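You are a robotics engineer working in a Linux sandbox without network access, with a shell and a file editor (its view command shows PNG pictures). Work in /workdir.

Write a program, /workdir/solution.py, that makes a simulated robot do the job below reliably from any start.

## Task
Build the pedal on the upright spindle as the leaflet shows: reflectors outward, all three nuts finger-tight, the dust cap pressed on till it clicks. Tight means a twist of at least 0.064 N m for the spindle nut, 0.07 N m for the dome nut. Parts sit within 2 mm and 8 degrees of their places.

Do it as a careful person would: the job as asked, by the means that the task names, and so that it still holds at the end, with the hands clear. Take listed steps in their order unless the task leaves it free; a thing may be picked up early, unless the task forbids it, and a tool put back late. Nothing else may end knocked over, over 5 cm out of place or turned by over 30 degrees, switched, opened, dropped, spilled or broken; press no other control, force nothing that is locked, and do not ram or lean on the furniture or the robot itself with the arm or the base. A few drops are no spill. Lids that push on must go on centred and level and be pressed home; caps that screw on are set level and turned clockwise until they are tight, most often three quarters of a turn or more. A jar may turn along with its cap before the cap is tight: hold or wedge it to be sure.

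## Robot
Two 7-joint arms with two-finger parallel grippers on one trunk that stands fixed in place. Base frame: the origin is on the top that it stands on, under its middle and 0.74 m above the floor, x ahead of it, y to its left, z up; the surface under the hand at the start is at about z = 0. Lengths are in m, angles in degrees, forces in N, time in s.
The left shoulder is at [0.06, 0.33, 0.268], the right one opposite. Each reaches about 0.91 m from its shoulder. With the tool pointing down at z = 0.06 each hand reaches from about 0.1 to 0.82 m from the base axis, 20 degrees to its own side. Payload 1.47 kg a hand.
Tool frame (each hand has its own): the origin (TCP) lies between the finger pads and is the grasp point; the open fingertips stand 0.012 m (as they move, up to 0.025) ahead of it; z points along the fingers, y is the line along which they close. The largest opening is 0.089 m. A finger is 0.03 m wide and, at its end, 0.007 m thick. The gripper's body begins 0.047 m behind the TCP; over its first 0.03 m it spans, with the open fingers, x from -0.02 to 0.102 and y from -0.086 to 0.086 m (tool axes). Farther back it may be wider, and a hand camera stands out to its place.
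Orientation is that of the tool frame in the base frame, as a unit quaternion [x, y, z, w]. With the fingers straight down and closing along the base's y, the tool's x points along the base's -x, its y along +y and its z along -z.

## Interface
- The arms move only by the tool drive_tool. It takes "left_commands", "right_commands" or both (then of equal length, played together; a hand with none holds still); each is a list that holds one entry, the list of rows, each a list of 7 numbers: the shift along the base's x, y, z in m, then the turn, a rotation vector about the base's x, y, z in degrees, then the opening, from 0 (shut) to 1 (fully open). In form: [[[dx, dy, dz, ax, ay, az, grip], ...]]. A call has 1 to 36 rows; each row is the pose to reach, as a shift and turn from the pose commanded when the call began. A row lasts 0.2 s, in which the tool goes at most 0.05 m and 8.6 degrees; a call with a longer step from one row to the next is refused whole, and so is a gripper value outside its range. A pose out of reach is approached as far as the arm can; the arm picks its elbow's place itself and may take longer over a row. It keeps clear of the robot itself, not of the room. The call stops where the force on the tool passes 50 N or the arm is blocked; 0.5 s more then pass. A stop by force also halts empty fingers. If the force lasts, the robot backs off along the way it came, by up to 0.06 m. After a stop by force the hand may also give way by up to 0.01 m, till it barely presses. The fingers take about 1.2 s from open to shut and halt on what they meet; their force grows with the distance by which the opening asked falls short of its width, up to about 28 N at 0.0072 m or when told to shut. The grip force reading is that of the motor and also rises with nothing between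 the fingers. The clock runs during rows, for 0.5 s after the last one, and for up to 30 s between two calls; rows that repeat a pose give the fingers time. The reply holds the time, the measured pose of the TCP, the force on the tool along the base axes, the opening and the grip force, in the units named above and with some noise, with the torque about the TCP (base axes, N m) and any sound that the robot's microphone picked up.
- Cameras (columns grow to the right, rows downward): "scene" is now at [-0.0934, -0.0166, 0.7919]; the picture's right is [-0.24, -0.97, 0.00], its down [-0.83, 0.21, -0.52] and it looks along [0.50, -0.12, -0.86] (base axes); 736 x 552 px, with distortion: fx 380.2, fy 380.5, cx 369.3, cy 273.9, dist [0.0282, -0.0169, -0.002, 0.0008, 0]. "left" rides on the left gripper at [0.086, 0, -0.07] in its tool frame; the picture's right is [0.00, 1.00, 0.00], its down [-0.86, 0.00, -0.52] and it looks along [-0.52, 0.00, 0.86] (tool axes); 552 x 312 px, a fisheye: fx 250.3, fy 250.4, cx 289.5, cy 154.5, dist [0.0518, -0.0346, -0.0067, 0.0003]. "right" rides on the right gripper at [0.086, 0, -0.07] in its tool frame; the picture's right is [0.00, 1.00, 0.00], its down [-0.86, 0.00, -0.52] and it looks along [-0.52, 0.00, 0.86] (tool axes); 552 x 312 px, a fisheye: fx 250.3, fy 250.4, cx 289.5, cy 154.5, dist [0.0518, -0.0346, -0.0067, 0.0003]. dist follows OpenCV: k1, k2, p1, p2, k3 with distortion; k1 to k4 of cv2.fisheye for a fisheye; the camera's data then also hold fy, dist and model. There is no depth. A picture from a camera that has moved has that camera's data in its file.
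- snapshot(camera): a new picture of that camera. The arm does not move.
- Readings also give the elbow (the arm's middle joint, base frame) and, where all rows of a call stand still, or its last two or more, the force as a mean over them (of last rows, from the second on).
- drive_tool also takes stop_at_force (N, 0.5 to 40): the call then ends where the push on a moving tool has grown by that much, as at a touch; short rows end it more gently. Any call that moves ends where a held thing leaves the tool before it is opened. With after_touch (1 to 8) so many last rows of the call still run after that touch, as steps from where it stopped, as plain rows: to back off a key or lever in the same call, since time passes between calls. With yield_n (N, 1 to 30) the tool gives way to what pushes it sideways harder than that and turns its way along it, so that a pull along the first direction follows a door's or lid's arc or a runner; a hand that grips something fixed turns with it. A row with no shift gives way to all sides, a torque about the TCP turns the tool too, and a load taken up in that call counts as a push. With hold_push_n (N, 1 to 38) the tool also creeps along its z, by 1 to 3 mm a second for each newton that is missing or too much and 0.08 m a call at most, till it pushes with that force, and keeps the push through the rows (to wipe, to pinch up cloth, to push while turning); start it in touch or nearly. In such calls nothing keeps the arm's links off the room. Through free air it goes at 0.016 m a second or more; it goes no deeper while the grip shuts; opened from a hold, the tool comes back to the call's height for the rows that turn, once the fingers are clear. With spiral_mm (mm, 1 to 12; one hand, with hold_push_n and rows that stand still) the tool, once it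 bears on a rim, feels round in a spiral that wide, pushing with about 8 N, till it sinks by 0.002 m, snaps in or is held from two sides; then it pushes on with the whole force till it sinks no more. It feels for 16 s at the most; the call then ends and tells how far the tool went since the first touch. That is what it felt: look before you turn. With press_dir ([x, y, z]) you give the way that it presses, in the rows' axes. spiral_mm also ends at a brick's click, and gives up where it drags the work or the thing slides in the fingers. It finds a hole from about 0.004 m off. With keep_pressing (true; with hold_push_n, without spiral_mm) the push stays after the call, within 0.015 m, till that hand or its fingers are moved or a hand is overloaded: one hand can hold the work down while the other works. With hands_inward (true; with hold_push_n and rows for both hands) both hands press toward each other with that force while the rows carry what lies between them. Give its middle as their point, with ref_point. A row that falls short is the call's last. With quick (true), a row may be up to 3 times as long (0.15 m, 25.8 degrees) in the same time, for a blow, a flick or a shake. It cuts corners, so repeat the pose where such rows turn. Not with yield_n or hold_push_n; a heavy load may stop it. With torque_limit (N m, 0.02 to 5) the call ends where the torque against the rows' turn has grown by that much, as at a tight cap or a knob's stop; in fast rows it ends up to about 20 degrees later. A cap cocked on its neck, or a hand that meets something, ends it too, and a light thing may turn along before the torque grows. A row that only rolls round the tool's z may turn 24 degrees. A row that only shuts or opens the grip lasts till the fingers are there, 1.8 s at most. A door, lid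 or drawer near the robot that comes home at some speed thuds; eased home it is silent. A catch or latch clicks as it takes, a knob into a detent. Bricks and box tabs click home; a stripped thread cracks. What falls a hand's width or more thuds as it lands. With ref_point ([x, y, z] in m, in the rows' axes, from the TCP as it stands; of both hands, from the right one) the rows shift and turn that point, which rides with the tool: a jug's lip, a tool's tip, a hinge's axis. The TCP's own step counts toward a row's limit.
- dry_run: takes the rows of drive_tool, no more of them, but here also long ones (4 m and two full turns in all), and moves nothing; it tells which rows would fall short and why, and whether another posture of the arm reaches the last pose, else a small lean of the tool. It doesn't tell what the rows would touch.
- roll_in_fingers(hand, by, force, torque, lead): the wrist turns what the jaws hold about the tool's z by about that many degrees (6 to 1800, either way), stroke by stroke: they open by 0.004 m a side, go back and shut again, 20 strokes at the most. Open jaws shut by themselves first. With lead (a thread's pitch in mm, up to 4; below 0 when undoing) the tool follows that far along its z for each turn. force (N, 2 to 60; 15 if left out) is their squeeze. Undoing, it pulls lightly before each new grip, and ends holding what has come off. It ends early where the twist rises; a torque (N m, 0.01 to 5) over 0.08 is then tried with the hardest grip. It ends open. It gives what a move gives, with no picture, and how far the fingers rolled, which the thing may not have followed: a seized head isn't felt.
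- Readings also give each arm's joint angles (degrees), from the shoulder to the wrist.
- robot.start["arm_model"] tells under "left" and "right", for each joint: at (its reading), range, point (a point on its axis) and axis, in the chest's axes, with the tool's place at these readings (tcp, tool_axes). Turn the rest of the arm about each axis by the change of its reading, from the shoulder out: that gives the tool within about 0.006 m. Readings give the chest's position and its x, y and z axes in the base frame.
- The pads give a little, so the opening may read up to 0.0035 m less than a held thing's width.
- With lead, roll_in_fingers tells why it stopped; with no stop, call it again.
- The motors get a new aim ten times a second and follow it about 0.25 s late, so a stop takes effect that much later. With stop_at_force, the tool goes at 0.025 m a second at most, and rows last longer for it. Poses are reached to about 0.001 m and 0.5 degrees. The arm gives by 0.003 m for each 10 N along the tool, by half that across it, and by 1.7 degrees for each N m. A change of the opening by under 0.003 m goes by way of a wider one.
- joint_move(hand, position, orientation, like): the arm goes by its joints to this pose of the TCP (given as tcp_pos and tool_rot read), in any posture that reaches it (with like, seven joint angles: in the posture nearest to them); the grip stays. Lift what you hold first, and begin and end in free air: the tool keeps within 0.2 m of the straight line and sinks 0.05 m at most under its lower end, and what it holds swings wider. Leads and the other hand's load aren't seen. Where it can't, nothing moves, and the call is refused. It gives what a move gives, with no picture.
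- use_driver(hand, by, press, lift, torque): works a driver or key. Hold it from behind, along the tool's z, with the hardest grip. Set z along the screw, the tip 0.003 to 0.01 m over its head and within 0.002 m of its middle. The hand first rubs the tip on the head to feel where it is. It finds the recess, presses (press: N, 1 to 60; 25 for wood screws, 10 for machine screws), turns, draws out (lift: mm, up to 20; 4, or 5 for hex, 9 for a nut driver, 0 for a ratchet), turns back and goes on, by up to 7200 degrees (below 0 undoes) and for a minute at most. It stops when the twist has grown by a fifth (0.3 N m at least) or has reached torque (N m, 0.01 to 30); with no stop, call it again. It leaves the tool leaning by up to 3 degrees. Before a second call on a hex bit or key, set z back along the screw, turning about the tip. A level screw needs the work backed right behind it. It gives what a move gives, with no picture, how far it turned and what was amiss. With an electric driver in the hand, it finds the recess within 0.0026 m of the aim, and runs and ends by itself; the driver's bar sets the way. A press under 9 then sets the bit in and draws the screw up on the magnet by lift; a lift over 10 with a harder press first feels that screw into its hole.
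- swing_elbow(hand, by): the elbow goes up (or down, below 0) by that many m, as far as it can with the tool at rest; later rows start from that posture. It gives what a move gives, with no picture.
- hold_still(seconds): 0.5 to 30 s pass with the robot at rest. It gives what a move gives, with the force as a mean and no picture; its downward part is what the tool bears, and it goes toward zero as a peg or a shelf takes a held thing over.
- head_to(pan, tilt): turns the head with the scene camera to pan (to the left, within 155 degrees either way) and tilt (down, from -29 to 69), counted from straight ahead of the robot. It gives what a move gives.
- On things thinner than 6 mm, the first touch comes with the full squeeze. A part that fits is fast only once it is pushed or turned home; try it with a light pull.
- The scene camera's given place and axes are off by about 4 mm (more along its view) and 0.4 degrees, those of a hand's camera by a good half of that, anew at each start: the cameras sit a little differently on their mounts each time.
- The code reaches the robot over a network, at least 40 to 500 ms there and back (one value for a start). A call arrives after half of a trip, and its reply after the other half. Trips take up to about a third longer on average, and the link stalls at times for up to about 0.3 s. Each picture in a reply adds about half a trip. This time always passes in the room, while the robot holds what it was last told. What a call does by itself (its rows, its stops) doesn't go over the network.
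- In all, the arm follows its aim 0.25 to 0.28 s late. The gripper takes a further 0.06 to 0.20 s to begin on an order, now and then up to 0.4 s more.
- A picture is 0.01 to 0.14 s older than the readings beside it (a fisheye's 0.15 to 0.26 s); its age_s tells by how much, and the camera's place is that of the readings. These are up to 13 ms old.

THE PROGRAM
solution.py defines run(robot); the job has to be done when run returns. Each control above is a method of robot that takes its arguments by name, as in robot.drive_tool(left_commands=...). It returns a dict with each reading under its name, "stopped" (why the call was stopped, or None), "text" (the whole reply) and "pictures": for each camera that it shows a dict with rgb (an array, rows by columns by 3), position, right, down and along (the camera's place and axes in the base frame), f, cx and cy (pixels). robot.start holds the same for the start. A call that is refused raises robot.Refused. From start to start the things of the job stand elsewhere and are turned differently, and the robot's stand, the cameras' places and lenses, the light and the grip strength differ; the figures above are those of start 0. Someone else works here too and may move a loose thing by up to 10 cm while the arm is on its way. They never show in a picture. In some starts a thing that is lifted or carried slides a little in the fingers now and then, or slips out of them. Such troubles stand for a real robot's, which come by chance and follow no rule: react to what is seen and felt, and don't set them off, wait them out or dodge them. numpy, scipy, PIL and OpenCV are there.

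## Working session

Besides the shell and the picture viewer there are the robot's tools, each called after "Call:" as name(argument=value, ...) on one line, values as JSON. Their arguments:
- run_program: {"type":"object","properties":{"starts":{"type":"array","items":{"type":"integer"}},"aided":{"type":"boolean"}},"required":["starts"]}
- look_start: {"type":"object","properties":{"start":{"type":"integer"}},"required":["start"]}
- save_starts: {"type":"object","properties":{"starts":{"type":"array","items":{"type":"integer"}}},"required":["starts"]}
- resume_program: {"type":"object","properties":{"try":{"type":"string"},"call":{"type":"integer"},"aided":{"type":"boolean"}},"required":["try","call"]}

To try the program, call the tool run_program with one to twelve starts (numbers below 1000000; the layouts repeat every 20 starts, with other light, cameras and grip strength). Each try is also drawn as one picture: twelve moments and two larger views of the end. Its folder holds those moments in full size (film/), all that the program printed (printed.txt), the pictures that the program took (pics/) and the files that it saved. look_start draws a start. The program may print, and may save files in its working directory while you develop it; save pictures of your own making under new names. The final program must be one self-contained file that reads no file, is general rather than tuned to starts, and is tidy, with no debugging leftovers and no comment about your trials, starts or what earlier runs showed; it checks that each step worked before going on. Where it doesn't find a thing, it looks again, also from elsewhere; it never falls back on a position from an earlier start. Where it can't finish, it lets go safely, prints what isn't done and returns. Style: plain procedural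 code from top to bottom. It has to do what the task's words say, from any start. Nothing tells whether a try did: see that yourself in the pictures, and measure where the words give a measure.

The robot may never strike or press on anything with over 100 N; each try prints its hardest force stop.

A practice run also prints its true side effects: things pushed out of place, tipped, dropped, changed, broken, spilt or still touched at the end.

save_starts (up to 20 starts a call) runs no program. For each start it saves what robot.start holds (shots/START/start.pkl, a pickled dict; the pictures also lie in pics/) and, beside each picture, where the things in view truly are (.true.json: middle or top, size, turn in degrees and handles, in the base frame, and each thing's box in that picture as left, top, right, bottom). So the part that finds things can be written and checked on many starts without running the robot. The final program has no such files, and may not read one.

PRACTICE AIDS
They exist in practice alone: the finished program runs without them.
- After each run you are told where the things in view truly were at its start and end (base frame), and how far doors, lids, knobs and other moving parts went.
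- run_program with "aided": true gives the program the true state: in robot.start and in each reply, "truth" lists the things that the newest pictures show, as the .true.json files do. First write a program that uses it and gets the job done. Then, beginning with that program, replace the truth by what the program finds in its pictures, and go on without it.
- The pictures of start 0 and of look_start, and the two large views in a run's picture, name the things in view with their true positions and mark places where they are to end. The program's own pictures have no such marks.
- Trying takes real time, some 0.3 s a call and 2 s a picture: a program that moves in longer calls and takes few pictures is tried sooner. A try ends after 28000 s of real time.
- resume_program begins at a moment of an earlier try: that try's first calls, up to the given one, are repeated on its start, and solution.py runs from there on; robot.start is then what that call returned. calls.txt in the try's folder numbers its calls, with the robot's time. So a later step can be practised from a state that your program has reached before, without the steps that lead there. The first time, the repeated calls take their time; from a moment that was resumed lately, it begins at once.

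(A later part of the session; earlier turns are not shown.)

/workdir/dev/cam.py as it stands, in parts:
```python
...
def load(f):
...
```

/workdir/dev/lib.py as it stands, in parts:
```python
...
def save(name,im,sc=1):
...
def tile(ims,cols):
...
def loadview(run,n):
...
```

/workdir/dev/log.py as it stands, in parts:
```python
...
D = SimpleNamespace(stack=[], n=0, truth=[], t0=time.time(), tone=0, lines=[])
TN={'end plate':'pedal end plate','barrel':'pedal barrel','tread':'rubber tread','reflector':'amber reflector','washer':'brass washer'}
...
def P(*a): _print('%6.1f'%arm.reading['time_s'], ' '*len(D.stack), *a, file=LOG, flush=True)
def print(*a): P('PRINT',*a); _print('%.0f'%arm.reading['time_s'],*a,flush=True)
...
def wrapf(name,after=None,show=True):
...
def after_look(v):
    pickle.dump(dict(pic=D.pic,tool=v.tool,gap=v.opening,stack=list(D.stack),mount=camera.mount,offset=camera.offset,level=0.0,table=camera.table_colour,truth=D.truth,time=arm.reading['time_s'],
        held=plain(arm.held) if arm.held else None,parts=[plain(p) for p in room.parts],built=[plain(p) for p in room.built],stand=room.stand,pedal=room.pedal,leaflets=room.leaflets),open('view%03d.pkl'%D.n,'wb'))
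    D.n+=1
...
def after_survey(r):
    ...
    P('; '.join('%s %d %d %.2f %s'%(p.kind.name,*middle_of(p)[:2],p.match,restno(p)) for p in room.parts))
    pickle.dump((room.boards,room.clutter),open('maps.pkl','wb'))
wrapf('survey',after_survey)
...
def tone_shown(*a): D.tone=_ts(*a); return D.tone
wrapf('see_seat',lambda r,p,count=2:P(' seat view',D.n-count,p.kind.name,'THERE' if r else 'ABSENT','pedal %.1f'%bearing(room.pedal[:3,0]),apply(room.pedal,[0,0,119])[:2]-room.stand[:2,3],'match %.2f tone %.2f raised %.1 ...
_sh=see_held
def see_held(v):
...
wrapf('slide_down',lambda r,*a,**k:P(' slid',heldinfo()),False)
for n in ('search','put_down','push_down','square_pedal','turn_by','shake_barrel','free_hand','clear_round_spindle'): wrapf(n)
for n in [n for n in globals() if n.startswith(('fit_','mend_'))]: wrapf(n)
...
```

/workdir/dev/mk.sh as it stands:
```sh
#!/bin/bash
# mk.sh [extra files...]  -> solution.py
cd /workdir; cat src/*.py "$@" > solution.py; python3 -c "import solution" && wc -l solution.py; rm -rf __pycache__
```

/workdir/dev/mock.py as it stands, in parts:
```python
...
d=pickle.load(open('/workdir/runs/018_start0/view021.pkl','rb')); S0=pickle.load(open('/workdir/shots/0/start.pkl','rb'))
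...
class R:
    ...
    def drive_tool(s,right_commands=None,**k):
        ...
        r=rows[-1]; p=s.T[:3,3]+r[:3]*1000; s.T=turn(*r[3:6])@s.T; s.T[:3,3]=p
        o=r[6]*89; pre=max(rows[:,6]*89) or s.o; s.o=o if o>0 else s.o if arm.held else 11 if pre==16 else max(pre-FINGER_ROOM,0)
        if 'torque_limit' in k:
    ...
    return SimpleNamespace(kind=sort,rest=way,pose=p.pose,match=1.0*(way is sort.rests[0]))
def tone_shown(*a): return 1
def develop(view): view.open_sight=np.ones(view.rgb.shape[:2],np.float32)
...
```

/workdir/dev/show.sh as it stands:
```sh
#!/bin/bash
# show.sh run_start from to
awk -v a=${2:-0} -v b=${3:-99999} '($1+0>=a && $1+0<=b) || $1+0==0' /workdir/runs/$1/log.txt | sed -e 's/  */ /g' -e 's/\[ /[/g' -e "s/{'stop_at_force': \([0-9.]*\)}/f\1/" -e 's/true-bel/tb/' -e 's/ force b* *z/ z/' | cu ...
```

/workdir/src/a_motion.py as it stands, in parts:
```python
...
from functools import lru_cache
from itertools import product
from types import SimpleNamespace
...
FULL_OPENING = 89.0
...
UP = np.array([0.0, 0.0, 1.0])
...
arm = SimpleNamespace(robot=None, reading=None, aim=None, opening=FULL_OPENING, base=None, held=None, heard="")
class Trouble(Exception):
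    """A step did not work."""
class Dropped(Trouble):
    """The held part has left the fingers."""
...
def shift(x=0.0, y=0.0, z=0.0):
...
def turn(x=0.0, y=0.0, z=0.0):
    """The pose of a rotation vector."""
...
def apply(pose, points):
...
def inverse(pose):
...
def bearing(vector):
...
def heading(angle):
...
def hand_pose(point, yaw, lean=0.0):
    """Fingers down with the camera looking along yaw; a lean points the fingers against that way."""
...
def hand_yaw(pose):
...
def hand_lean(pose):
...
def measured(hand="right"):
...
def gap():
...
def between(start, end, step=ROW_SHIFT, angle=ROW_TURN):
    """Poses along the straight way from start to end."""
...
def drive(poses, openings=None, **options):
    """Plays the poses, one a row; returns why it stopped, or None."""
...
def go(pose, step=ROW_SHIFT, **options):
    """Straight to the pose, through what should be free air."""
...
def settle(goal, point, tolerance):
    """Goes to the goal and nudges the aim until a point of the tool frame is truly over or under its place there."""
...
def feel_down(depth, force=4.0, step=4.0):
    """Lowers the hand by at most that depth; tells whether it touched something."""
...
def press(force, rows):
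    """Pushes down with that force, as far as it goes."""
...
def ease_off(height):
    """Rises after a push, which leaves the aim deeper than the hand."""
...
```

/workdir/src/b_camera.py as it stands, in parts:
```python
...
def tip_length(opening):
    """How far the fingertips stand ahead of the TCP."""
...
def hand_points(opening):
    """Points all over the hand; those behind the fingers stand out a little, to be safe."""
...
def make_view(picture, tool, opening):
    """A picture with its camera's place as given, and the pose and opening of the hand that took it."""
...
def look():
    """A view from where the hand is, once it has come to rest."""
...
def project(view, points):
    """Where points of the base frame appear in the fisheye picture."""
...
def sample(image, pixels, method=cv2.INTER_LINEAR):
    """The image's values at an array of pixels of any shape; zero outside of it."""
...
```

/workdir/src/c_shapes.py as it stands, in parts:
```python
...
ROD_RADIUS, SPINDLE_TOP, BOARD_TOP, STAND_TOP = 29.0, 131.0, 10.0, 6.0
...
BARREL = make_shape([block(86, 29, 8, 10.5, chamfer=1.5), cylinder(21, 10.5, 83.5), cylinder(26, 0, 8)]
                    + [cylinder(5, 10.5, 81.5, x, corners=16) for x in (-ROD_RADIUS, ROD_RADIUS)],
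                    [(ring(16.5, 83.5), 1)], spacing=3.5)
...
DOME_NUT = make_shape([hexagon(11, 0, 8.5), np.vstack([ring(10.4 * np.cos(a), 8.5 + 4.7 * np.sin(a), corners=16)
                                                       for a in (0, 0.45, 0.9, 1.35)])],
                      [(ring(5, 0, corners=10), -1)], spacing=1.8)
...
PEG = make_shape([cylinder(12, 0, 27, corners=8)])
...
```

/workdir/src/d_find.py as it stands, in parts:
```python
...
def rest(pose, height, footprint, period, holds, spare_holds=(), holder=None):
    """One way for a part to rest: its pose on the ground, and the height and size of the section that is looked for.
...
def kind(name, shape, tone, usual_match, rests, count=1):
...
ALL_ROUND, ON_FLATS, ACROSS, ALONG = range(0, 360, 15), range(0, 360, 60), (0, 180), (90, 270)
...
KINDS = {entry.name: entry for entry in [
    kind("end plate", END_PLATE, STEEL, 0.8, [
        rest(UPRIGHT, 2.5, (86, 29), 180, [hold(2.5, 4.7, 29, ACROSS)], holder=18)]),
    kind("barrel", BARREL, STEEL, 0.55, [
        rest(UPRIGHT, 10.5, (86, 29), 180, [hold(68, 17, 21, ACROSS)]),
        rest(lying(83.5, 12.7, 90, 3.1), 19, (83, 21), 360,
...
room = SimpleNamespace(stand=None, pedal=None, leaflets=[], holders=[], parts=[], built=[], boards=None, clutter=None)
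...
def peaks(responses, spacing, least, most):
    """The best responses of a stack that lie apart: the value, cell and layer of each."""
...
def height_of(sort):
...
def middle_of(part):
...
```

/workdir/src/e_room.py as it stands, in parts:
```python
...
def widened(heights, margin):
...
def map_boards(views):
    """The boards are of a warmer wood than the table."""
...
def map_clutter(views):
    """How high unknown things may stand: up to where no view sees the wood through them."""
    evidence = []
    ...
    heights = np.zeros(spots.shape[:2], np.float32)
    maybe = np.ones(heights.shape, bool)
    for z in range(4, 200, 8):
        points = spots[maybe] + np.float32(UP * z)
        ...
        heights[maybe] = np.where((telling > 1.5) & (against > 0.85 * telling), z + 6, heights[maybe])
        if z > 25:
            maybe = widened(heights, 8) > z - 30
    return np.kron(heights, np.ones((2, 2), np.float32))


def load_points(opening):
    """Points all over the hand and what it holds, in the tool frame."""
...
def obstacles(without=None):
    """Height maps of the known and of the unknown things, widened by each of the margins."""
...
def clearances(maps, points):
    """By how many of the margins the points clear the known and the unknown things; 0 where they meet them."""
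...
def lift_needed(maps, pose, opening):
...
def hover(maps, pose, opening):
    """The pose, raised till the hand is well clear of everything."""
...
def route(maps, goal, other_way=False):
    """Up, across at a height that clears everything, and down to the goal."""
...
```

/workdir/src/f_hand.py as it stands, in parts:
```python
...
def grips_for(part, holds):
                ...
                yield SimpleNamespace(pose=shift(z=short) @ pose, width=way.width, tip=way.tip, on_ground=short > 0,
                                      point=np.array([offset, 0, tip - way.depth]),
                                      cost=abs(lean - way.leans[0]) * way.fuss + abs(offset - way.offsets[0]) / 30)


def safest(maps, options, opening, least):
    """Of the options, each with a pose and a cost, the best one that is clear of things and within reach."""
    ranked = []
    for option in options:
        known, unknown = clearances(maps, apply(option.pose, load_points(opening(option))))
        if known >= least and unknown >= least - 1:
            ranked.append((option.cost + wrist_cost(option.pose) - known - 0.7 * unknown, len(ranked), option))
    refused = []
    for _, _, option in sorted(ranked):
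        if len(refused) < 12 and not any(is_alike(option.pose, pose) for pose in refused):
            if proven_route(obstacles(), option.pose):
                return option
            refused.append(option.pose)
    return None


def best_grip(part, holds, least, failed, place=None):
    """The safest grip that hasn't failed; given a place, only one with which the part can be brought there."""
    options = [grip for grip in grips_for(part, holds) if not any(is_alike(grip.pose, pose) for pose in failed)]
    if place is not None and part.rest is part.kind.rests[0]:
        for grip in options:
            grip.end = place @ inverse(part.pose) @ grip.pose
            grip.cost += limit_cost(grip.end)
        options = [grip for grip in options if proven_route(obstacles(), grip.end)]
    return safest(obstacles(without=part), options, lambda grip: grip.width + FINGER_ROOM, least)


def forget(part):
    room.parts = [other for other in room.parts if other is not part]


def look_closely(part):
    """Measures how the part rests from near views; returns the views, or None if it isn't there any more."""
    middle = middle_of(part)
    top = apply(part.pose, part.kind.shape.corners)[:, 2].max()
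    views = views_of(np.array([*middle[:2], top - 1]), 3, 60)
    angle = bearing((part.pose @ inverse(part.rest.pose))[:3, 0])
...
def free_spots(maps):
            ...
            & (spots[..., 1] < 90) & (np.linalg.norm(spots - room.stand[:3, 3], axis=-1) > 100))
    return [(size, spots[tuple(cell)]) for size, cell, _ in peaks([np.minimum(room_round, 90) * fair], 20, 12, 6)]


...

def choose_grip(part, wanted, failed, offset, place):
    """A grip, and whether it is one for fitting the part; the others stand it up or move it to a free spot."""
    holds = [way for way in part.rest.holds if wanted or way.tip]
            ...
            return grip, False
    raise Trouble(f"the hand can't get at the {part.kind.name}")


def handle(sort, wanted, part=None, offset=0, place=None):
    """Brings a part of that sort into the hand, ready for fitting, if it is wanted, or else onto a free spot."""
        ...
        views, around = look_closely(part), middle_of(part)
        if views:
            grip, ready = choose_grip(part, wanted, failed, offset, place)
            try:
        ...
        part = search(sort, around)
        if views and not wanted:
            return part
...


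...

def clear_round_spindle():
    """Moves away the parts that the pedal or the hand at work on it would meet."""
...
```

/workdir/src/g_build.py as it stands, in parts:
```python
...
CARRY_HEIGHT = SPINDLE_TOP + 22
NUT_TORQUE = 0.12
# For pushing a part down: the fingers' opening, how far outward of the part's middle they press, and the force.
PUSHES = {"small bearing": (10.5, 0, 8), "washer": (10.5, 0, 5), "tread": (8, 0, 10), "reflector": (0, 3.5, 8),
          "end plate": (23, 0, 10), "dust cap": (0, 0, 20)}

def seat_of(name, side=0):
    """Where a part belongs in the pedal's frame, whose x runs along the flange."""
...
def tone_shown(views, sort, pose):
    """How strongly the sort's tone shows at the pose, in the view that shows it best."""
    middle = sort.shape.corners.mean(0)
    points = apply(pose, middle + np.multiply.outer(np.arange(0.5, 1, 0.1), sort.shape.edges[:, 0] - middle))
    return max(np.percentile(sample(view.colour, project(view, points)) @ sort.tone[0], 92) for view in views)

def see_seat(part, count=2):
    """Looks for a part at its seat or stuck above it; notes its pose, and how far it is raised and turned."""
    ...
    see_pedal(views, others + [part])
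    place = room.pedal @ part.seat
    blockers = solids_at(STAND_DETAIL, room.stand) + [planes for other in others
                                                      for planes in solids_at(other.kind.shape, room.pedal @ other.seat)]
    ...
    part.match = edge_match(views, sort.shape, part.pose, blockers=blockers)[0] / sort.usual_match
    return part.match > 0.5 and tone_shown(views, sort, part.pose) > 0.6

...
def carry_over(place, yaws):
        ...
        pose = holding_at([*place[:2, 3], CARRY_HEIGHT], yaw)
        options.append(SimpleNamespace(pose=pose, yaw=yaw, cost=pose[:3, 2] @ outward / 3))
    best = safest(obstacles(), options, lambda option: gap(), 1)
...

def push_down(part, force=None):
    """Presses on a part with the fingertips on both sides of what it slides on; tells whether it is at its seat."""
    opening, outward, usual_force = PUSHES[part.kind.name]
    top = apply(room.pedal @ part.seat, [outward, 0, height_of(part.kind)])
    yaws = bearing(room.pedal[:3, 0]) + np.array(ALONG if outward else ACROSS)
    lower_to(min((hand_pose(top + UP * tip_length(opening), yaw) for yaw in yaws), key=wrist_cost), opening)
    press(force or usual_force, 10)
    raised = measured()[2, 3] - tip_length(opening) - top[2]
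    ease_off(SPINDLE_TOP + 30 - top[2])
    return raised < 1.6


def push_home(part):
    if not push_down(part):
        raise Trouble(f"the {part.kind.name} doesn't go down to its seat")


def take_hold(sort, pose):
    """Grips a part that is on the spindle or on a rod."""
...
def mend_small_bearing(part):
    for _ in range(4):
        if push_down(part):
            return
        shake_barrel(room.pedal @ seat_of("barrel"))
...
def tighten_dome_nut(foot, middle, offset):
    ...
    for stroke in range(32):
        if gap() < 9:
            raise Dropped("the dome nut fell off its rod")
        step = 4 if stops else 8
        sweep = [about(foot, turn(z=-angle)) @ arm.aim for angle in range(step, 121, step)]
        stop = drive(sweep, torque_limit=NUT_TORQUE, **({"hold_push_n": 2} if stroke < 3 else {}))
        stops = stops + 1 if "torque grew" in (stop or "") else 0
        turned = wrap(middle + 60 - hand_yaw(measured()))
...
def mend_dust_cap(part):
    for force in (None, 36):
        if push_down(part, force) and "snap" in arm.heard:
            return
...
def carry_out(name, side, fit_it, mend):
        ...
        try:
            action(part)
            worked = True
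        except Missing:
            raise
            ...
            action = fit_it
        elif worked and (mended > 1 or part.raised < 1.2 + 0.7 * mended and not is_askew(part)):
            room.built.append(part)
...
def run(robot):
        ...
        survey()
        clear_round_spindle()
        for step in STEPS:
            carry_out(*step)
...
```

View /workdir/pics/t32.png

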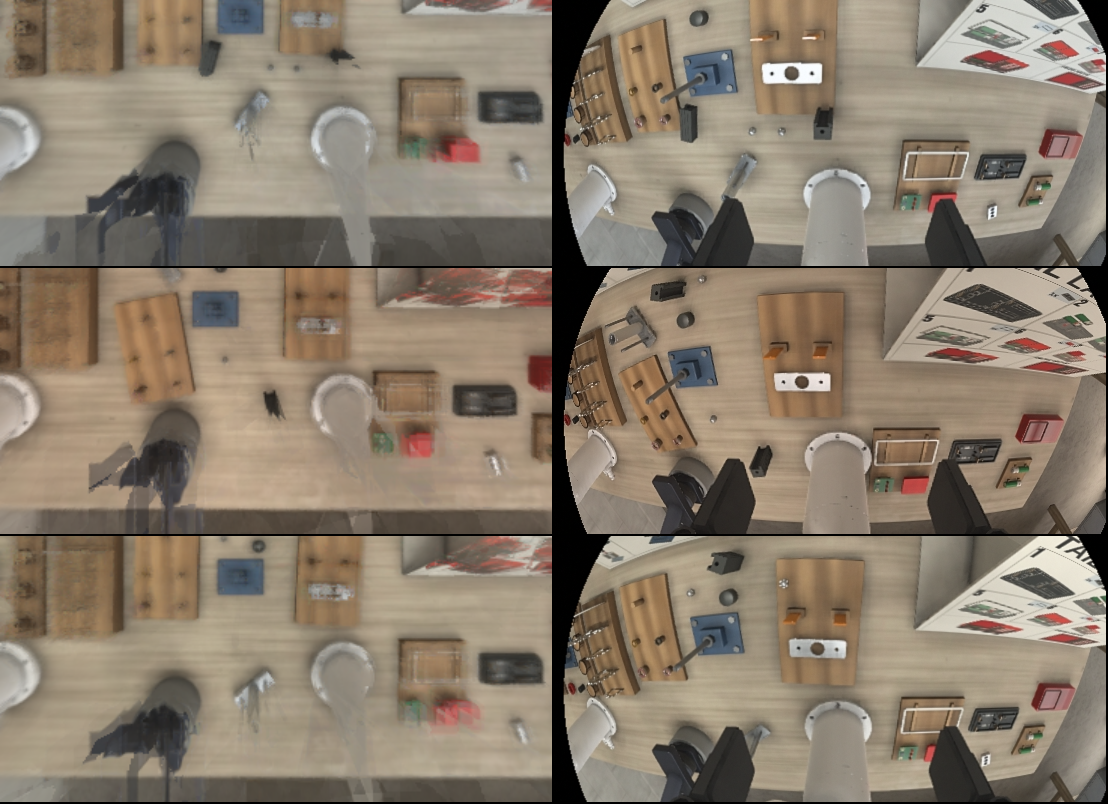

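```bash
cd /workdir; export OMP_NUM_THREADS=1; cat > dev/ed.py <<'EOF'
def sub(f,a,b):
    f='/workdir/src/'+f if '/' not in f else f
    s=open(f).read(); assert s.count(a)==1,(f,a,s.count(a)); open(f,'w').write(s.replace(a,b))
def cut(f,a,b,new):
    """replace from the start of a up to (not including) b"""
    f='/workdir/src/'+f if '/' not in f else f
    s=open(f).read(); assert s.count(a)==1,(f,a,s.count(a)); i=s.index(a); j=s.index(b,i+1) if b else len(s); open(f,'w').write(s[:i]+new+s[j:])
EOF
python3 - <<'EOF'
exec(open('/workdir/dev/ed.py').read())
sub('e_room.py','''    maybe = np.ones(heights.shape, bool)
    for z in range(4, 200, 8):''','''    maybe = footing = np.ones(heights.shape, bool)
    for z in range(4, 200, 8):''')
sub('e_room.py','''        if z > 25:
            maybe = widened(heights, 8) > z - 30
''','''        if z == 28:
            footing = widened(heights, 8) > 0
        if z >= 28:
            maybe = footing & (widened(heights, 4) > z - 30)
''')
sub('e_room.py','"""How high unknown things may stand: up to where no view sees the wood through them."""','"""How high unknown things may stand: up to where no view sees the wood through them, with little overhang."""')
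EOF
cat > dev/t33.py <<'EOF'
exec(open('/workdir/dev/lib.py').read())
ims=[]
for s,run in ((6,'021_start6'),(1,'021_start1'),(4,'021_start4')):
    V=[loadview(run,n) for n in range(21)]; last=loadview(run,21)
    for v in V:
        v.pose=make_view(v.d['pic'],v.d['tool'],v.d['gap']).pose; develop(v)
    old=pickle.load(open(f'/workdir/runs/{run}/maps.pkl','rb'))[1]
    t=time.time(); c=map_clutter(V); print(time.time()-t)
    ims+=[cv2.resize(np.sqrt(h[::-1,::-1])*18,(560,360),interpolation=0) for h in (old,c)]
save('t33',tile(ims,2))
EOF
python3 dev/t33.py
```

```text
3.4941980838775635
3.2203476428985596
3.154719829559326
```

View /workdir/pics/t33.png

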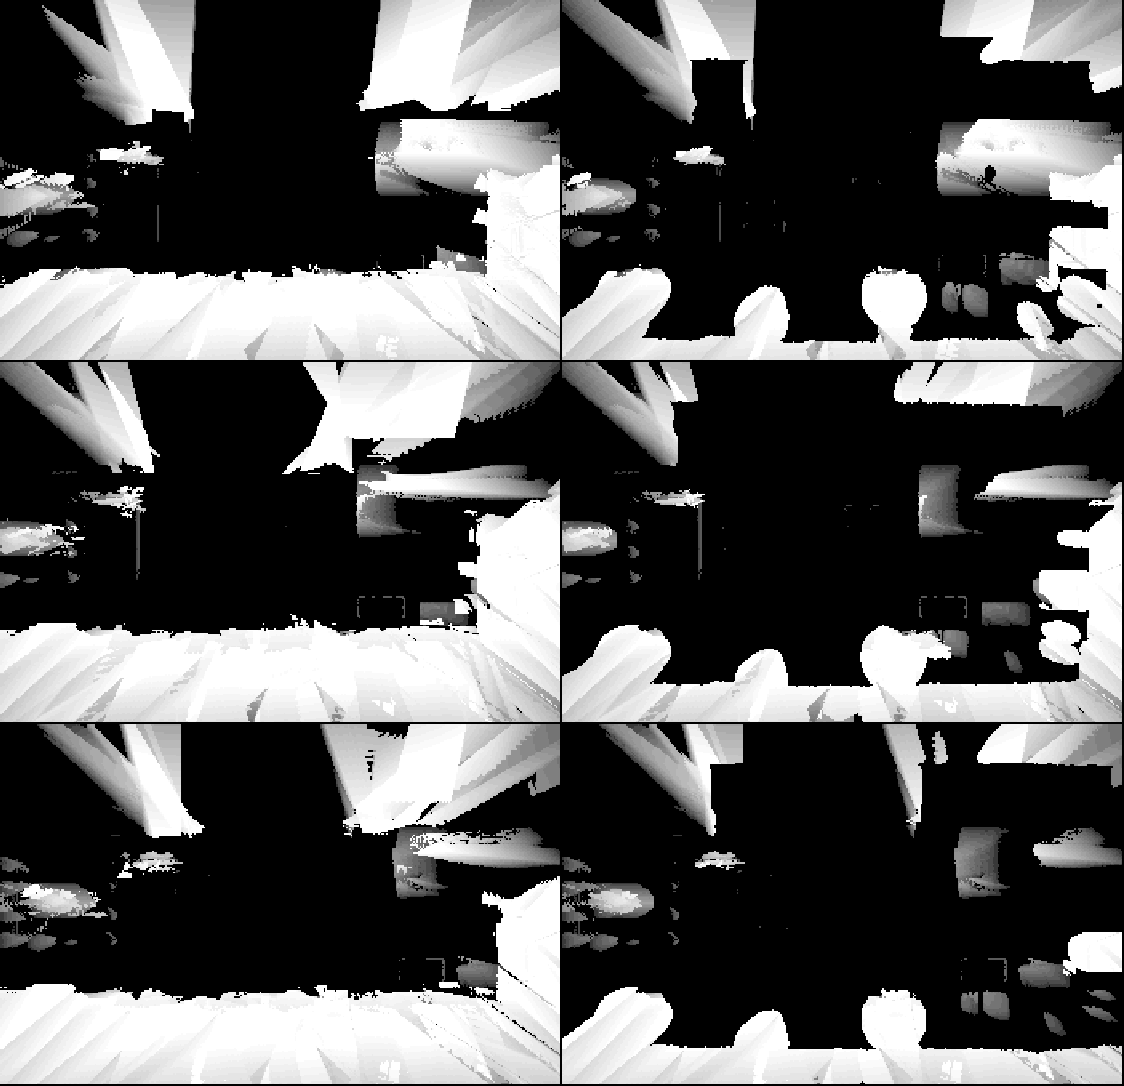

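```bash
cd /workdir; export OMP_NUM_THREADS=1; cat > dev/t34.py <<'EOF'
exec(open('/workdir/dev/lib.py').read())
import re,collections
def tone2(views,sort,pose,pc):
    points = apply(pose, np.multiply.outer(np.arange(0.5, 1, 0.1), [1, 1, 0])[:, None]*sort.shape.edges[:, 0] + [0,0,1]*sort.shape.edges[:, 0])
    return max(np.percentile(sample(view.colour, project(view, points)) @ sort.tone[0], pc) for view in views)
R=collections.defaultdict(list)
for run in sys.argv[1:]:
    for l in open(f'/workdir/runs/{run}/log.txt'):
        m=re.search(r'seat view (\d+) (.*) THERE pedal (\S+) \[(.*?)\]',l)
        if not m: continue
        n=int(m[1]); V=[loadview(run,n),loadview(run,n+1)]; name=m[2]
        built=[p.kind.name for p in room.built]
        ped=shift(*room.stand[:3,3])@turn(z=float(m[3]))
        k=len(built)
        def ev(nm,side,tag):
            pose=ped@seat_of(nm,side); R[nm,tag].append((tone_shown(V,KINDS[nm],pose),tone2(V,KINDS[nm],pose,92),tone2(V,KINDS[nm],pose,95)))
        if name==STEPS[k][0]:
            ev(name,STEPS[k][1],'present')
            if name in('barrel','small bearing','washer'): ev(STEPS[k+1][0],0,'absent')
            if name=='spindle nut': ev('tread',0,'absent')
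        elif STEPS[k][0]=='reflector': ev('reflector',STEPS[k][1],'absent')
for k,v in R.items(): print(k,len(v),np.min(v,0) if k[1]=='present' else np.max(v,0))
EOF
python3 dev/t34.py 021_start0 021_start1 021_start6; grep -h -A3 push_down runs/021_start[016]/log.txt | grep hold_push | sed -e 's/  */ /g' | cut -c1-130
```

```text
 314.0 > {'hold_push_n': 8} z 145.6 side [ 0.5 -0.1] F [-1.0, -1.4, 7.7] T [0.0, 0.03, 0.0] gap 11.1 
 332.8 > {'hold_push_n': 8} z 145.7 side [1.5 1. ] F [-0.5, -0.8, 8.4] T [0.01, 0.08, 0.0] gap 10.4 
 972.4 > {'hold_push_n': 10} z 135.2 side [0.6 0.8] F [-1.6, -0.3, 9.7] T [-0.04, 0.08, 0.0] gap 22.9 
1501.5 > {'hold_push_n': 20} z 160.5 side [0.7 0. ] F [-7.7, -4.1, 20.7] T [-0.15, 0.24, 0.0] gap 0.0 
 337.6 > {'hold_push_n': 8} z 145.7 side [0.5 0. ] F [-2.3, -0.8, 6.9] T [-0.04, 0.05, -0.01] gap 10.6 
1014.6 > {'hold_push_n': 10} z 135.2 side [1.5 1.6] F [-1.8, -1.3, 10.1] T [-0.1, 0.15, 0.02] gap 23.7 
1842.1 > {'hold_push_n': 20} {'heard': 'snap'} z 159.4 side [1. 1.5] F [-5.1, -2.6, 18.2] T [-0.11, 0.2, 0.02] gap 0.2 
 341.6 > {'hold_push_n': 8} z 145.5 side [ 0.1 -0.2] F [-1.3, 1.5, 7.7] T [0.01, 0.06, 0.01] gap 10.7 Traceback (most recent call last):
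  File "/workdir/dev/t34.py", line 17, in <module>
    if name==STEPS[k][0]:
             ~~~~~^^^
IndexError: list index out of range
```

```bash
cd /workdir; export OMP_NUM_THREADS=1; sed -i 's/        k=len(built)/        k=len(built)\n        if k>12: continue/' dev/t34.py; python3 dev/t34.py 021_start0 021_start1 021_start6; dev/show.sh 021_start0 1480 1540 200
```

```text
('large bearing', 'present') 3 [1.63 1.62 1.71]
('barrel', 'present') 3 [1.48 1.51 1.53]
('small bearing', 'absent') 3 [0.42 0.42 0.44]
('small bearing', 'present') 4 [1.48 1.46 1.54]
('washer', 'absent') 4 [-0.06 -0.07 -0.05]
('washer', 'present') 3 [1.3  1.31 1.35]
('spindle nut', 'absent') 3 [1.51 1.53 1.59]
('spindle nut', 'present') 3 [1.74 1.76 1.79]
('tread', 'absent') 3 [1.66 1.61 1.7 ]
('tread', 'present') 6 [2.01 2.06 2.1 ]
('reflector', 'absent') 13 [-0.18  0.46  0.56]
('reflector', 'present') 5 [0.04 1.23 1.36]
('end plate', 'present') 2 [1.56 1.56 1.57]
('dome nut', 'present') 8 [1.35 1.35 1.37]
('dust cap', 'present') 2 [1.75 1.76 1.79]
1481.3 held view 163 0.46 d [-0. 0.1 -0.1] rot [-0. -0. -0.] foot [348.6 -130.2 152.7] tb [0.4 0.1 -0.4] yaw -15.0 tilt 0
1483.4 held view 164 0.44 d [0.1 -0.1 0.1] rot [0. 0.1 -0. ] foot [349. -129.9 138.3] tb [-0.1 0.9 -0. ] yaw -15.0 tilt 0
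1491.4 in [-0.1 0. -2.4] foot [348.8 -129.9 117.1] tb [0.3 -0.1 0.2] yaw -15.0 tilt 0
1492.4 > {} {'heard': 'snap'} z 147.2 side [-0.4 -0.2] F [-0.6, -0.3, 0.0] T [0.01, 0.0, -0.01] gap 34.2 
1493.8 mend_dust_cap
1493.8 push_down
1501.5 > {'hold_push_n': 20} z 160.5 side [0.7 0. ] F [-7.7, -4.1, 20.7] T [-0.15, 0.24, 0.0] gap 0.0 
1509.2 seat view 165 dust cap THERE pedal 68.2 [0.8 0.3] match 0.76 tone 1.82 raised 1.1 turned -10.7 off [0.1 -0.3] tb [-0.1 -0.5 0.1] yaw -14.0 tilt 0
1509.2 square_pedal
1509.2 turn_by 21.898934762397957
1532.4 seat view 167 end plate THERE pedal 89.8 [0.8 -0.2] match 0.76 tone 1.36 raised -0.0 turned 0.3 off [0.1 0.2] tb [0.3 -0.2 -0.7] yaw -90.0 tilt 0
1532.4 PRINT The pedal is built.
1537.5 PRINT END real 1566 cpu 120
```

```bash
cd /workdir; dev/show.sh 021_start1 1815 1850 200; echo; dev/show.sh 021_start0 1484 1492 200; echo; for r in 020_start0 020_start1 020_start4 019_start0; do grep -A14 fit_dust runs/$r/printed.txt | tail -9 | sed -e 's/  */ /g' | cut -c1-220; done
```

```text
1818.1 held view 208 0.54 d [-0.1 -0.1 -0.1] rot [0. -0.1 -0. ] foot [268.7 -267.7 19.6] tb [0.3 -0.3 -0.4] yaw -115.0 tilt 0
1818.1 picked gap 25.3 lean [0. -0.] foot [268.7 -267.7 19.6] tb [0.3 -0.3 -0.4] yaw -115.0 tilt 0
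1822.2 held view 209 0.50 d [0.3 0.1 0.3] rot [-0. 0.2 0. ] foot [348.9 -78.4 153. ] tb [0.1 -0.6 0.2] yaw -54.0 tilt 0
1824.1 held view 210 0.44 d [0.1 0.1 0.1] rot [-0. 0.1 0. ] foot [349.7 -79.4 138.7] tb [-0.7 0.4 -0.5] yaw -53.0 tilt 0
1832.3 > f4 row 14 z 148.7 side [-0.1 0.6] F [0.6, 0.4, 0.2] T [-0.01, 0.01, 0.0] gap 25.3 foot [348.3 -80.1 116.9] tb [-0.3 0.1 0.3] yaw -53.0 tilt 0
1832.3 in [-0.2 0.5 -2.6] foot [348.3 -80.1 116.9] tb [-0.3 0.1 0.3] yaw -53.0 tilt 0
1834.4 mend_dust_cap
1834.4 push_down
1842.1 > {'hold_push_n': 20} {'heard': 'snap'} z 159.4 side [1. 1.5] F [-5.1, -2.6, 18.2] T [-0.11, 0.2, 0.02] gap 0.2 
1849.2 seat view 211 dust cap THERE pedal 33.8 [0.6 -0.7] match 0.71 tone 1.76 raised -0.3 turned 8.1 off [0.1 -0. ] tb [-0. -0.1 0.6] yaw -54.0 tilt 0
1849.2 square_pedal
1849.2 turn_by 56.24585496292346

1491.4 in [-0.1 0. -2.4] foot [348.8 -129.9 117.1] tb [0.3 -0.1 0.2] yaw -15.0 tilt 0

1444.6 picked gap 25.2 lean [ 0. -0.] foot [239.3 -88. 19.4] true-bel [-0.3 0. -0.1] yaw 60.0 tilt 0
1448.1 held view 154 0.43 d [-0.1 0.1 -0.1] rot [-0. -0. -0.] foot [ 348. -133.1 152.5] true-bel [-0. 0.1 -0.2] yaw 35.0 tilt 0
1450.1 held view 155 0.35 d [-0. -0.1 0. ] rot [ 0. -0. 0.] foot [ 347.7 -130.8 137.9] true-bel [ 0.3 -0.2 -0.6] yaw 35.0 tilt 0
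1456.6 > {} {'heard': 'snap'} z 146.4 F [-0.6, 0.0, 0.7] T [-0.01, -0.01, 0.04] gap 33.8 
1457.8 push_down
1469.4 > {'hold_push_n': 33} z 160.4 F [-11.4, -3.5, 30.7] T [-0.13, 0.26, 0.02] gap 0.1 
1470.8 TROUBLE the hand fell short
Not done: dust cap: the hand fell short.
1470.8 END real 1719 cpu 111
```

```bash
cd /workdir; export OMP_NUM_THREADS=1; cp -r src bak/src_021; python3 - <<'EOF'
exec(open('/workdir/dev/ed.py').read())
# ---- hand
cut('f_hand.py','def safest','def forget','''def safest(maps, options, opening, least):
    """Of the options, each with a pose, a cost and the poses that follow, the best one that is clear and within reach."""
    ranked = []
    for option in options:
        known, unknown = clearances(maps, apply(option.pose, load_points(opening(option))))
        if known >= least and unknown >= least - 1:
            cost = option.cost + wrist_cost(option.pose) + sum(map(limit_cost, option.then)) - known - 0.7 * unknown
            ranked.append((cost, len(ranked), option))
    refused, everything = [], obstacles()
    for _, _, option in sorted(ranked):
        poses = [option.pose, *option.then]
        if len(refused) < 20 and not any(is_alike(pose, other) for pose in poses for other in refused):
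            beyond = next((pose for pose in poses if not proven_route(everything, pose)), None)
            if beyond is None:
                return option
            refused.append(beyond)
    return None


def best_grip(part, holds, least, failed, place=None):
    """The safest grip that hasn't failed; given a place, only one with which the part can be brought there."""
    options = [grip for grip in grips_for(part, holds) if not any(is_alike(grip.pose, pose) for pose in failed)]
    if place is not None and part.rest is part.kind.rests[0]:
        for grip in options:
            grip.then = [place @ inverse(part.pose) @ grip.pose]
    return safest(obstacles(without=part), options, lambda grip: grip.width + FINGER_ROOM, least)


def roomy_grips(maps, part, pose, holds):
    """The hand's poses for grips that would have ample room if the part lay at the pose."""
    for grip in grips_for(SimpleNamespace(pose=pose, rest=part.rest), holds):
        if min(clearances(maps, apply(grip.pose, hand_points(round(grip.width + FINGER_ROOM))))) > 2:
            yield grip.pose


''')
sub('f_hand.py','''point=np.array([offset, 0, tip - way.depth]),
''','''point=np.array([offset, 0, tip - way.depth]), then=[],
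''')
cut('f_hand.py','    return [(size, spots[tuple(cell)])','def choose_grip','''    return [(size, spots[tuple(cell)]) for size, cell, _ in peaks([np.minimum(room_round, 90) * fair], 15, 12, 14)]


def put_down(tip=0.0):
    """Sets the held part on a free spot, with the hand's lean changed by tip; returns the spot.

    Where it can, it chooses a spot and turn at which the part can be gripped properly.
    """
    maps, part = obstacles(), arm.held
    lean = hand_lean(part.grip.pose) + tip
    middle = apply(part.in_hand, part.kind.shape.corners.mean(0))
    options = []
    for (size, spot), yaw in product(free_spots(maps), range(0, 360, 30)):
        pose = hand_pose([0, 0, 0], yaw, lean)
        lowest = apply(pose, load_points(gap()))[:, 2].min()
        pose[:3, 3] = *(spot - apply(pose, middle))[:2], 4 - lowest
        resting = shift(z=-4) @ pose @ part.in_hand
        then = [] if tip else list(islice(roomy_grips(maps, part, resting, part.rest.holds), 1))
        options.append(SimpleNamespace(pose=pose, spot=spot, then=then, cost=-size / 20))
    place = (safest(maps, [option for option in options if option.then], lambda option: gap() + FINGER_ROOM, 2)
             or safest(maps, [option for option in options if not option.then], lambda option: gap() + FINGER_ROOM, 1))
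    if place is None:
        raise Trouble("there is no free spot on the table")
    travel(hover(maps, place.pose, gap()))
    see_held(look())
    lowest = apply(arm.aim, load_points(gap()))[:, 2].min()
    if not feel_down(lowest - 4, 4, 3):
        feel_down(10, 2.5, 0.6)
    part.pose = measured() @ part.in_hand
    let_go()
    room.parts.append(part)
    go(hover(obstacles(), arm.aim, arm.opening), 15)
    forget(part)
    return place.spot


def drag(part):
    """Presses the shut fingertips on a part that can't be gripped and draws it to where it can; returns that spot."""
    maps = obstacles(without=part)
    corners = apply(part.pose, part.kind.shape.corners)
    top = np.array([*middle_of(part)[:2], corners[:, 2].max() + 2])
    underside = top + (apply(part.pose, part.kind.shape.edges[:, 0]) - top) * [0.7, 0.7, 0]
    underside[:, 2] = corners[:, 2].min() + 2
    touches = [hand_pose(top, yaw, lean) @ shift(15 * (lean > 0), 0, -tip_length(0))
               for yaw, lean in product(range(0, 360, 30), (0, 20, 40))]
    options = []
    for angle, length in product(range(0, 360, 20), (25, 50, 80)):
        moves = [shift(*heading(angle) * reach) for reach in range(5, length + 1, 5)]
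        if clearances(maps, np.vstack([apply(move, underside) for move in moves]))[0]:
            grips = roomy_grips(maps, part, moves[-1] @ part.pose, part.rest.spare_holds)
            cost = length / 30 + 10 * (next(grips, None) is None)
            options += [SimpleNamespace(pose=pose, then=[moves[-1] @ pose], spot=apply(moves[-1], top),
                                        cost=cost + hand_lean(pose) / 12) for pose in touches
                        if all(clearances(maps, apply(move @ pose, hand_points(0)))[0] > 1 for move in moves[::-4])]
    best = safest(maps, options, lambda option: 0, 1)
    if best is None:
        raise Trouble(f"the hand can't get at the {part.kind.name}")
    set_opening(0)
    travel(hover(obstacles(), best.pose, 0))
    settle(arm.aim, [0, 0, tip_length(0)], 1)
    feel_down(arm.aim[2, 3] - best.pose[2, 3] + 5, 3, 2)
    drive([arm.aim] * 4 + between(arm.aim, shift(*best.spot - top) @ arm.aim, 4), hold_push_n=4, press_dir=[0, 0, -1])
    ease_off(max(10.0, lift_needed(obstacles(), arm.aim, 0)))
    set_opening(FULL_OPENING)
    return best.spot


''')
sub('a_motion.py','from itertools import product','from itertools import islice, product')
sub('f_hand.py','''    raise Trouble(f"the hand can't get at the {part.kind.name}")


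def handle''','''    return None, False


def handle''')
sub('f_hand.py','"""A grip, and whether it is one','"""A grip or None, and whether it is one')
cut('f_hand.py','        if views:\n            grip, ready','        forget(part)\n        part = search','''        grip, ready = choose_grip(part, wanted, failed, offset, place) if views else (None, False)
        if grip:
            try:
                pick(part, grip, views)
            except Dropped:
                raise
            except Trouble as why:
                print(f"Trying again: {why}.")
                failed += [grip.pose] if "met something" in str(why) else []
                arm.held = None
                continue
            if ready:
                return part
            around = put_down(grip.tip)
        elif views:
            around = drag(part)
''')
sub('f_hand.py','if views and not wanted:','if grip and not wanted:')
cut('f_hand.py','def clear_round_spindle',None,'''def is_in_the_way(part):
    """Whether the part lies where the pedal or the hand at work on it would meet it or shut it in."""
    corners = apply(part.pose, part.kind.shape.corners) - room.stand[:3, 3]
    reach = 40 if part.kind.shape is BARREL else 62 if corners[:, 2].max() > 30 else 52
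    return np.hypot(corners[:, 0], corners[:, 1]).min() < reach and not any(owner is part for *_, owner in room.holders)


def clear_round_spindle():
    for part in list(filter(is_in_the_way, room.parts)):
        handle(part.kind, False, part)
''')
# ---- build
sub('g_build.py','options.append(SimpleNamespace(pose=pose, yaw=yaw, cost','options.append(SimpleNamespace(pose=pose, yaw=yaw, then=[], cost')
cut('g_build.py','# For pushing a part down','def seat_of','''# For pushing a part down: the fingers' opening and yaws, how far outward of the part's middle they press, and the force.
PUSHES = {"small bearing": (10.5, ACROSS, 0, 8), "washer": (10.5, ACROSS, 0, 5), "tread": (8, ACROSS, 0, 10),
          "reflector": (0, ALONG, 3.5, 8), "end plate": (23, ACROSS, 0, 10), "dome nut": (0, ALONG, 0, 3),
          "dust cap": (0, ACROSS, 0, 20)}


''')
cut('g_build.py','    middle = sort.shape.corners.mean(0)\n    points = apply(pose, middle +','def see_seat','''    points = apply(pose, [sort.shape.edges[:, 0] * [scale, scale, 1] for scale in np.arange(0.5, 1, 0.1)])
    return max(np.percentile(sample(view.colour, project(view, points)) @ sort.tone[0], 92) for view in views)


def feel_seat(part):
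    """Like see_seat, by the height at which the fingertips meet something."""
    part.raised = push_down(part)
    part.pose = room.pedal @ part.seat @ shift(z=part.raised)
    return part.raised > -3


''')
sub('g_build.py','''    place = room.pedal @ part.seat
    blockers =''','''    if sort.shape is DOME_NUT:
        return feel_seat(part)
    place = room.pedal @ part.seat
    blockers =''')
sub('g_build.py','tone_shown(views, sort, part.pose) > 0.6','tone_shown(views, sort, part.pose) > 0.8')
cut('g_build.py','def push_down','def take_hold','''def push_down(part, force=None):
    """Presses on a part with the fingertips on both sides of what it slides on; returns how far it is over its seat."""
    opening, yaws, outward, usual_force = PUSHES[part.kind.name]
    top = apply(room.pedal @ part.seat, [outward, 0, height_of(part.kind)])
    poses = [hand_pose(top + UP * tip_length(opening), bearing(room.pedal[:3, 0]) + yaw) for yaw in yaws]
    lower_to(min(poses, key=wrist_cost), opening)
    press(force or usual_force, 10)
    raised = measured()[2, 3] - tip_length(opening) - top[2]
    ease_off(SPINDLE_TOP + 30 - top[2])
    return raised


def push_home(part):
    if push_down(part) > SEATED:
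        raise Trouble(f"the {part.kind.name} doesn't go down to its seat")


''')
sub('g_build.py','NUT_TORQUE = 0.12\n','NUT_TORQUE = 0.12\nSEATED = 1.4\n')
sub('g_build.py','        if push_down(part):\n','        if push_down(part) < SEATED:\n')
sub('g_build.py','if push_down(part, force) and "snap"','if push_down(part, force) < SEATED and "snap"')
sub('g_build.py','''        if gap() < 9:
            raise Dropped("the dome nut fell off its rod")
''','')
sub('g_build.py','''        stops = stops + 1 if "torque grew"''','''        if gap() < 9:
            raise Dropped("the fingers lost the dome nut")
        stops = stops + 1 if "torque grew"''')
sub('g_build.py','''        try:
            action(part)
            worked = True''','''        try:
            if not room.built:
                clear_round_spindle()
            action(part)
            worked = True''')
sub('g_build.py','''        clear_round_spindle()
        for step''','''        for step''')
sub('g_build.py','part.raised < 1.2 + 0.7 * mended','part.raised < SEATED + 0.6 * mended')
# ---- log
sub('/workdir/dev/log.py',"'match %.2f tone %.2f raised %.1f turned %.1f off'%(p.match,D.tone,p.raised,p.turned)","'match %.2f tone %.2f raised %.1f turned %.1f off'%(getattr(p,'match',0),D.tone,p.raised,getattr(p,'turned',0))")
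sub('/workdir/dev/log.py',"for n in ('search','put_down','push_down',","wrapf('push_down',lambda r,*a:P(' pushed %.1f'%r))\nfor n in ('search','put_down','drag',")
sub('/workdir/dev/log.py',"leaflets=room.leaflets),open","leaflets=room.leaflets,holders=[(s is PEG,p) for s,p,o in room.holders]),open")
sub('/workdir/dev/log.py',"open('maps.pkl','wb')","open('maps%03d.pkl'%D.n,'wb')")
EOF
cat > dev/inject.py <<'EOF'

# ======================================================== DEV: let each part fall once on its way
D.dropped=set(); D.rng=np.random.default_rng()
_travel=travel
def travel(goal):
    import inspect
    key=len(room.built)
    if arm.held and inspect.stack()[1].function=='carry_over' and key not in D.dropped and (not SKIP or key not in SKIP):
        D.dropped.add(key)
        poses=route(obstacles(),goal)
        far=[i for i,p in enumerate(poses) if np.linalg.norm((p-goal)[:2,3])>25] or [0]
        k=int(D.rng.integers(1,max(far)+2)); name=arm.held.kind.name; g=gap(); arm.held=None
        poses=poses[:k+3]
        drive(poses,[0]*min(k-1,len(poses)-1)+[g+14]*(len(poses)-min(k-1,len(poses)-1)))
        P('INJECT',name,'at',measured()[:3,3])
        raise Dropped('dropped '+name)
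    return _travel(goal)
SKIP=()
_carry=carry_out
def carry_out(name,side,*a):
    n=len(room.built)
    try: _carry(name,side,*a)
    except Trouble as e:
        print('STEP FAILED',name,e,[ (t['centre'],t['yaw'],t['tilt']) for t in D.truth if t['name']==TN.get(name,name)])
        if name in('barrel','tread','end plate'): raise
        free_hand(); room.built.append(SimpleNamespace(kind=KINDS[name],seat=seat_of(name,side)))
_ts2=take_stock
def take_stock():
    seen={}; l=globals()['look']
    def lk():
        v=l()
        for t in D.truth:
            if t['name'] in [TN.get(k,k) for k in KINDS] and np.hypot(*(np.array(t['centre'][:2])*1000-room.stand[:2,3]))>1 : seen[t['name'],tuple(t['centre'])]=t
        return v
    globals()['look']=lk
    try: _ts2()
    finally: globals()['look']=l
    name=STEPS[len(room.built)][0]
    P('TRUTH',[(np.round(np.array(t['centre'])*1000),t['yaw'],t['tilt']) for t in seen.values() if t['name']==TN.get(name,name)])
EOF
dev/mk.sh dev/log.py && python3 dev/mock.py; cat > dev/t35.py <<'EOF'
exec(open('/workdir/dev/lib.py').read())
V=[loadview('021_start6',n) for n in range(21)]; last=loadview('021_start6',21)
for v in V:
    v.pose=make_view(v.d['pic'],v.d['tool'],v.d['gap']).pose; develop(v)
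room.boards=map_boards(V); room.clutter=map_clutter(V)
v=loadview('021_start6',183); arm.aim=v.tool
arm.reading={'right_tcp_pos':v.tool[:3,3]/1000,'right_tool_rot':Rotation.from_matrix(v.tool[:3,:3]).as_quat(),'right_joint angles':[0]*7,'right_opening':0.089}
p=[p for p in room.parts if p.kind.name=='reflector'][0]
def proven_route(*a): return True
def set_opening(o): raise SystemExit
_s=safest
def safest(*a):
    b=_s(*a); print(len(a[1]),b.spot,hand_yaw(b.pose),hand_lean(b.pose),b.cost,time.time()-t); return b
t=time.time(); drag(p)
EOF
python3 dev/t35.py
```

```text
2088 solution.py
723 Trying again: the fingers lost the dome nut.
789 Traceback (most recent call last):
  File "<string>", line 1943, in carry_out
  File "<string>", line 2044, in g
  File "<string>", line 1865, in fit_dome_nut
  File "<string>", line 1884, in tighten_dome_nut
Dropped: the fingers lost the dome nut

During handling of the above exception, another exception occurred:

Traceback (most recent call last):
  File "<string>", line 2086, in run
  File "<string>", line 1989, in run
  File "<string>", line 1951, in carry_out
  File "<string>", line 1220, in is_on_table
  File "<string>", line 2044, in g
  File "<string>", line 1213, in take_stock
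  File "<string>", line 947, in find_parts
  File "<string>", line 919, in proposals
  File "<string>", line 726, in colour_map
AttributeError: 'types.SimpleNamespace' object has no attribute 'colour'

789 END real 30 cpu 30
789 calls 790
67 [ 388.69 -164.05    5.  ] 59.99999999999997 40.0 4.166666666666667 1.373276948928833
```

```bash
cd /workdir; export OMP_NUM_THREADS=1; sed -i 's/else 11 if pre==16 else/else 11 if round(pre) in (11,16) else/' dev/mock.py; sed -i 's/^def tone_shown(\*a): return 1/def tone_shown(*a): return 1\n_pd=push_down\ndef push_down(*a): _pd(*a); return 0/' dev/mock.py; python3 dev/mock.py; dev/mk.sh dev/log.py dev/inject.py
```

```text
723 Trying again: the fingers lost the dome nut.
789 Traceback (most recent call last):
  File "<string>", line 1943, in carry_out
  File "<string>", line 2044, in g
  File "<string>", line 1865, in fit_dome_nut
  File "<string>", line 1884, in tighten_dome_nut
Dropped: the fingers lost the dome nut

During handling of the above exception, another exception occurred:

Traceback (most recent call last):
  File "<string>", line 2086, in run
  File "<string>", line 1989, in run
  File "<string>", line 1951, in carry_out
  File "<string>", line 1220, in is_on_table
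  File "<string>", line 2044, in g
  File "<string>", line 1213, in take_stock
  File "<string>", line 947, in find_parts
  File "<string>", line 919, in proposals
  File "<string>", line 726, in colour_map
AttributeError: 'types.SimpleNamespace' object has no attribute 'colour'

789 END real 28 cpu 29
789 calls 790
2127 solution.py
```

```bash
cd /workdir; export OMP_NUM_THREADS=1; sed -i 's/else 11 if round(pre) in (11,16) else/else 11 if round(pre) in (11,12,16) else/' dev/mock.py; dev/mk.sh dev/log.py;  python3 dev/mock.py; dev/mk.sh dev/log.py dev/inject.py
```

```text
2088 solution.py
415 Trying again: the fingers missed the reflector.
434 Trying again: the fingers missed the reflector.
453 Trying again: the fingers missed the reflector.
472 Trying again: the fingers missed the reflector.
491 Trying again: the fingers missed the reflector.
510 Trying again: the fingers missed the reflector.
529 Trying again: the fingers missed the reflector.
548 Trying again: the fingers missed the reflector.
567 Trying again: the fingers missed the reflector.
567 Trying again: the reflector could not be picked up.
645 Trying again: the fingers missed the reflector.
664 Trying again: the fingers missed the reflector.
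683 Trying again: the fingers missed the reflector.
702 Trying again: the fingers missed the reflector.
721 Trying again: the fingers missed the reflector.
740 Trying again: the fingers missed the reflector.
759 Trying again: the fingers missed the reflector.
778 Trying again: the fingers missed the reflector.
797 Trying again: the fingers missed the reflector.
797 Trying again: the reflector could not be picked up.
875 Trying again: the fingers missed the reflector.
894 Trying again: the fingers missed the reflector.
913 Trying again: the fingers missed the reflector.
932 Trying again: the fingers missed the reflector.
951 Trying again: the fingers missed the reflector.
970 Trying again: the fingers missed the reflector.
989 Trying again: the fingers missed the reflector.
1008 Trying again: the fingers missed the reflector.
1027 Trying again: the fingers missed the reflector.
1027 Trying again: the reflector could not be picked up.
1105 Trying again: the fingers missed the reflector.
1124 Trying again: the fingers missed the reflector.
1143 Trying again: the fingers missed the reflector.
1162 Trying again: the fingers missed the reflector.
1181 Trying again: the fingers missed the reflector.
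1200 Trying again: the fingers missed the reflector.
1219 Trying again: the fingers missed the reflector.
1238 Trying again: the fingers missed the reflector.
1257 Trying again: the fingers missed the reflector.
1257 Trying again: the reflector could not be picked up.
1335 Trying again: the fingers missed the reflector.
1354 Trying again: the fingers missed the reflector.
1373 Trying again: the fingers missed the reflector.
1392 Trying again: the fingers missed the reflector.
1411 Trying again: the fingers missed the reflector.
1430 Trying again: the fingers missed the reflector.
1449 Trying again: the fingers missed the reflector.
1468 Trying again: the fingers missed the reflector.
1487 Trying again: the fingers missed the reflector.
1487 Trying again: the reflector could not be picked up.
1565 Trying again: the fingers missed the reflector.
1584 Trying again: the fingers missed the reflector.
1603 Trying again: the fingers missed the reflector.
1622 Trying again: the fingers missed the reflector.
1641 Trying again: the fingers missed the reflector.
1660 Trying again: the fingers missed the reflector.
1679 Trying again: the fingers missed the reflector.
1698 Trying again: the fingers missed the reflector.
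1717 Trying again: the fingers missed the reflector.
1717 Trying again: the reflector could not be picked up.
1795 Trying again: the fingers missed the reflector.
1814 Trying again: the fingers missed the reflector.
1833 Trying again: the fingers missed the reflector.
1852 Trying again: the fingers missed the reflector.
1871 Trying again: the fingers missed the reflector.
1890 Trying again: the fingers missed the reflector.
1909 Trying again: the fingers missed the reflector.
1928 Trying again: the fingers missed the reflector.
1947 Trying again: the fingers missed the reflector.
1947 Trying again: the reflector could not be picked up.
2025 Trying again: the fingers missed the reflector.
2044 Trying again: the fingers missed the reflector.
2063 Trying again: the fingers missed the reflector.
2082 Trying again: the fingers missed the reflector.
2101 Trying again: the fingers missed the reflector.
2120 Trying again: the fingers missed the reflector.
2139 Trying again: the fingers missed the reflector.
2158 Trying again: the fingers missed the reflector.
2177 Trying again: the fingers missed the reflector.
2177 Trying again: the reflector could not be picked up.
2179 Not done: reflector, reflector, end plate, dome nut, dome nut, dust cap, because the reflector could not be fitted.
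2182 END real 118 cpu 114
2182 calls 2182
2127 solution.py
```

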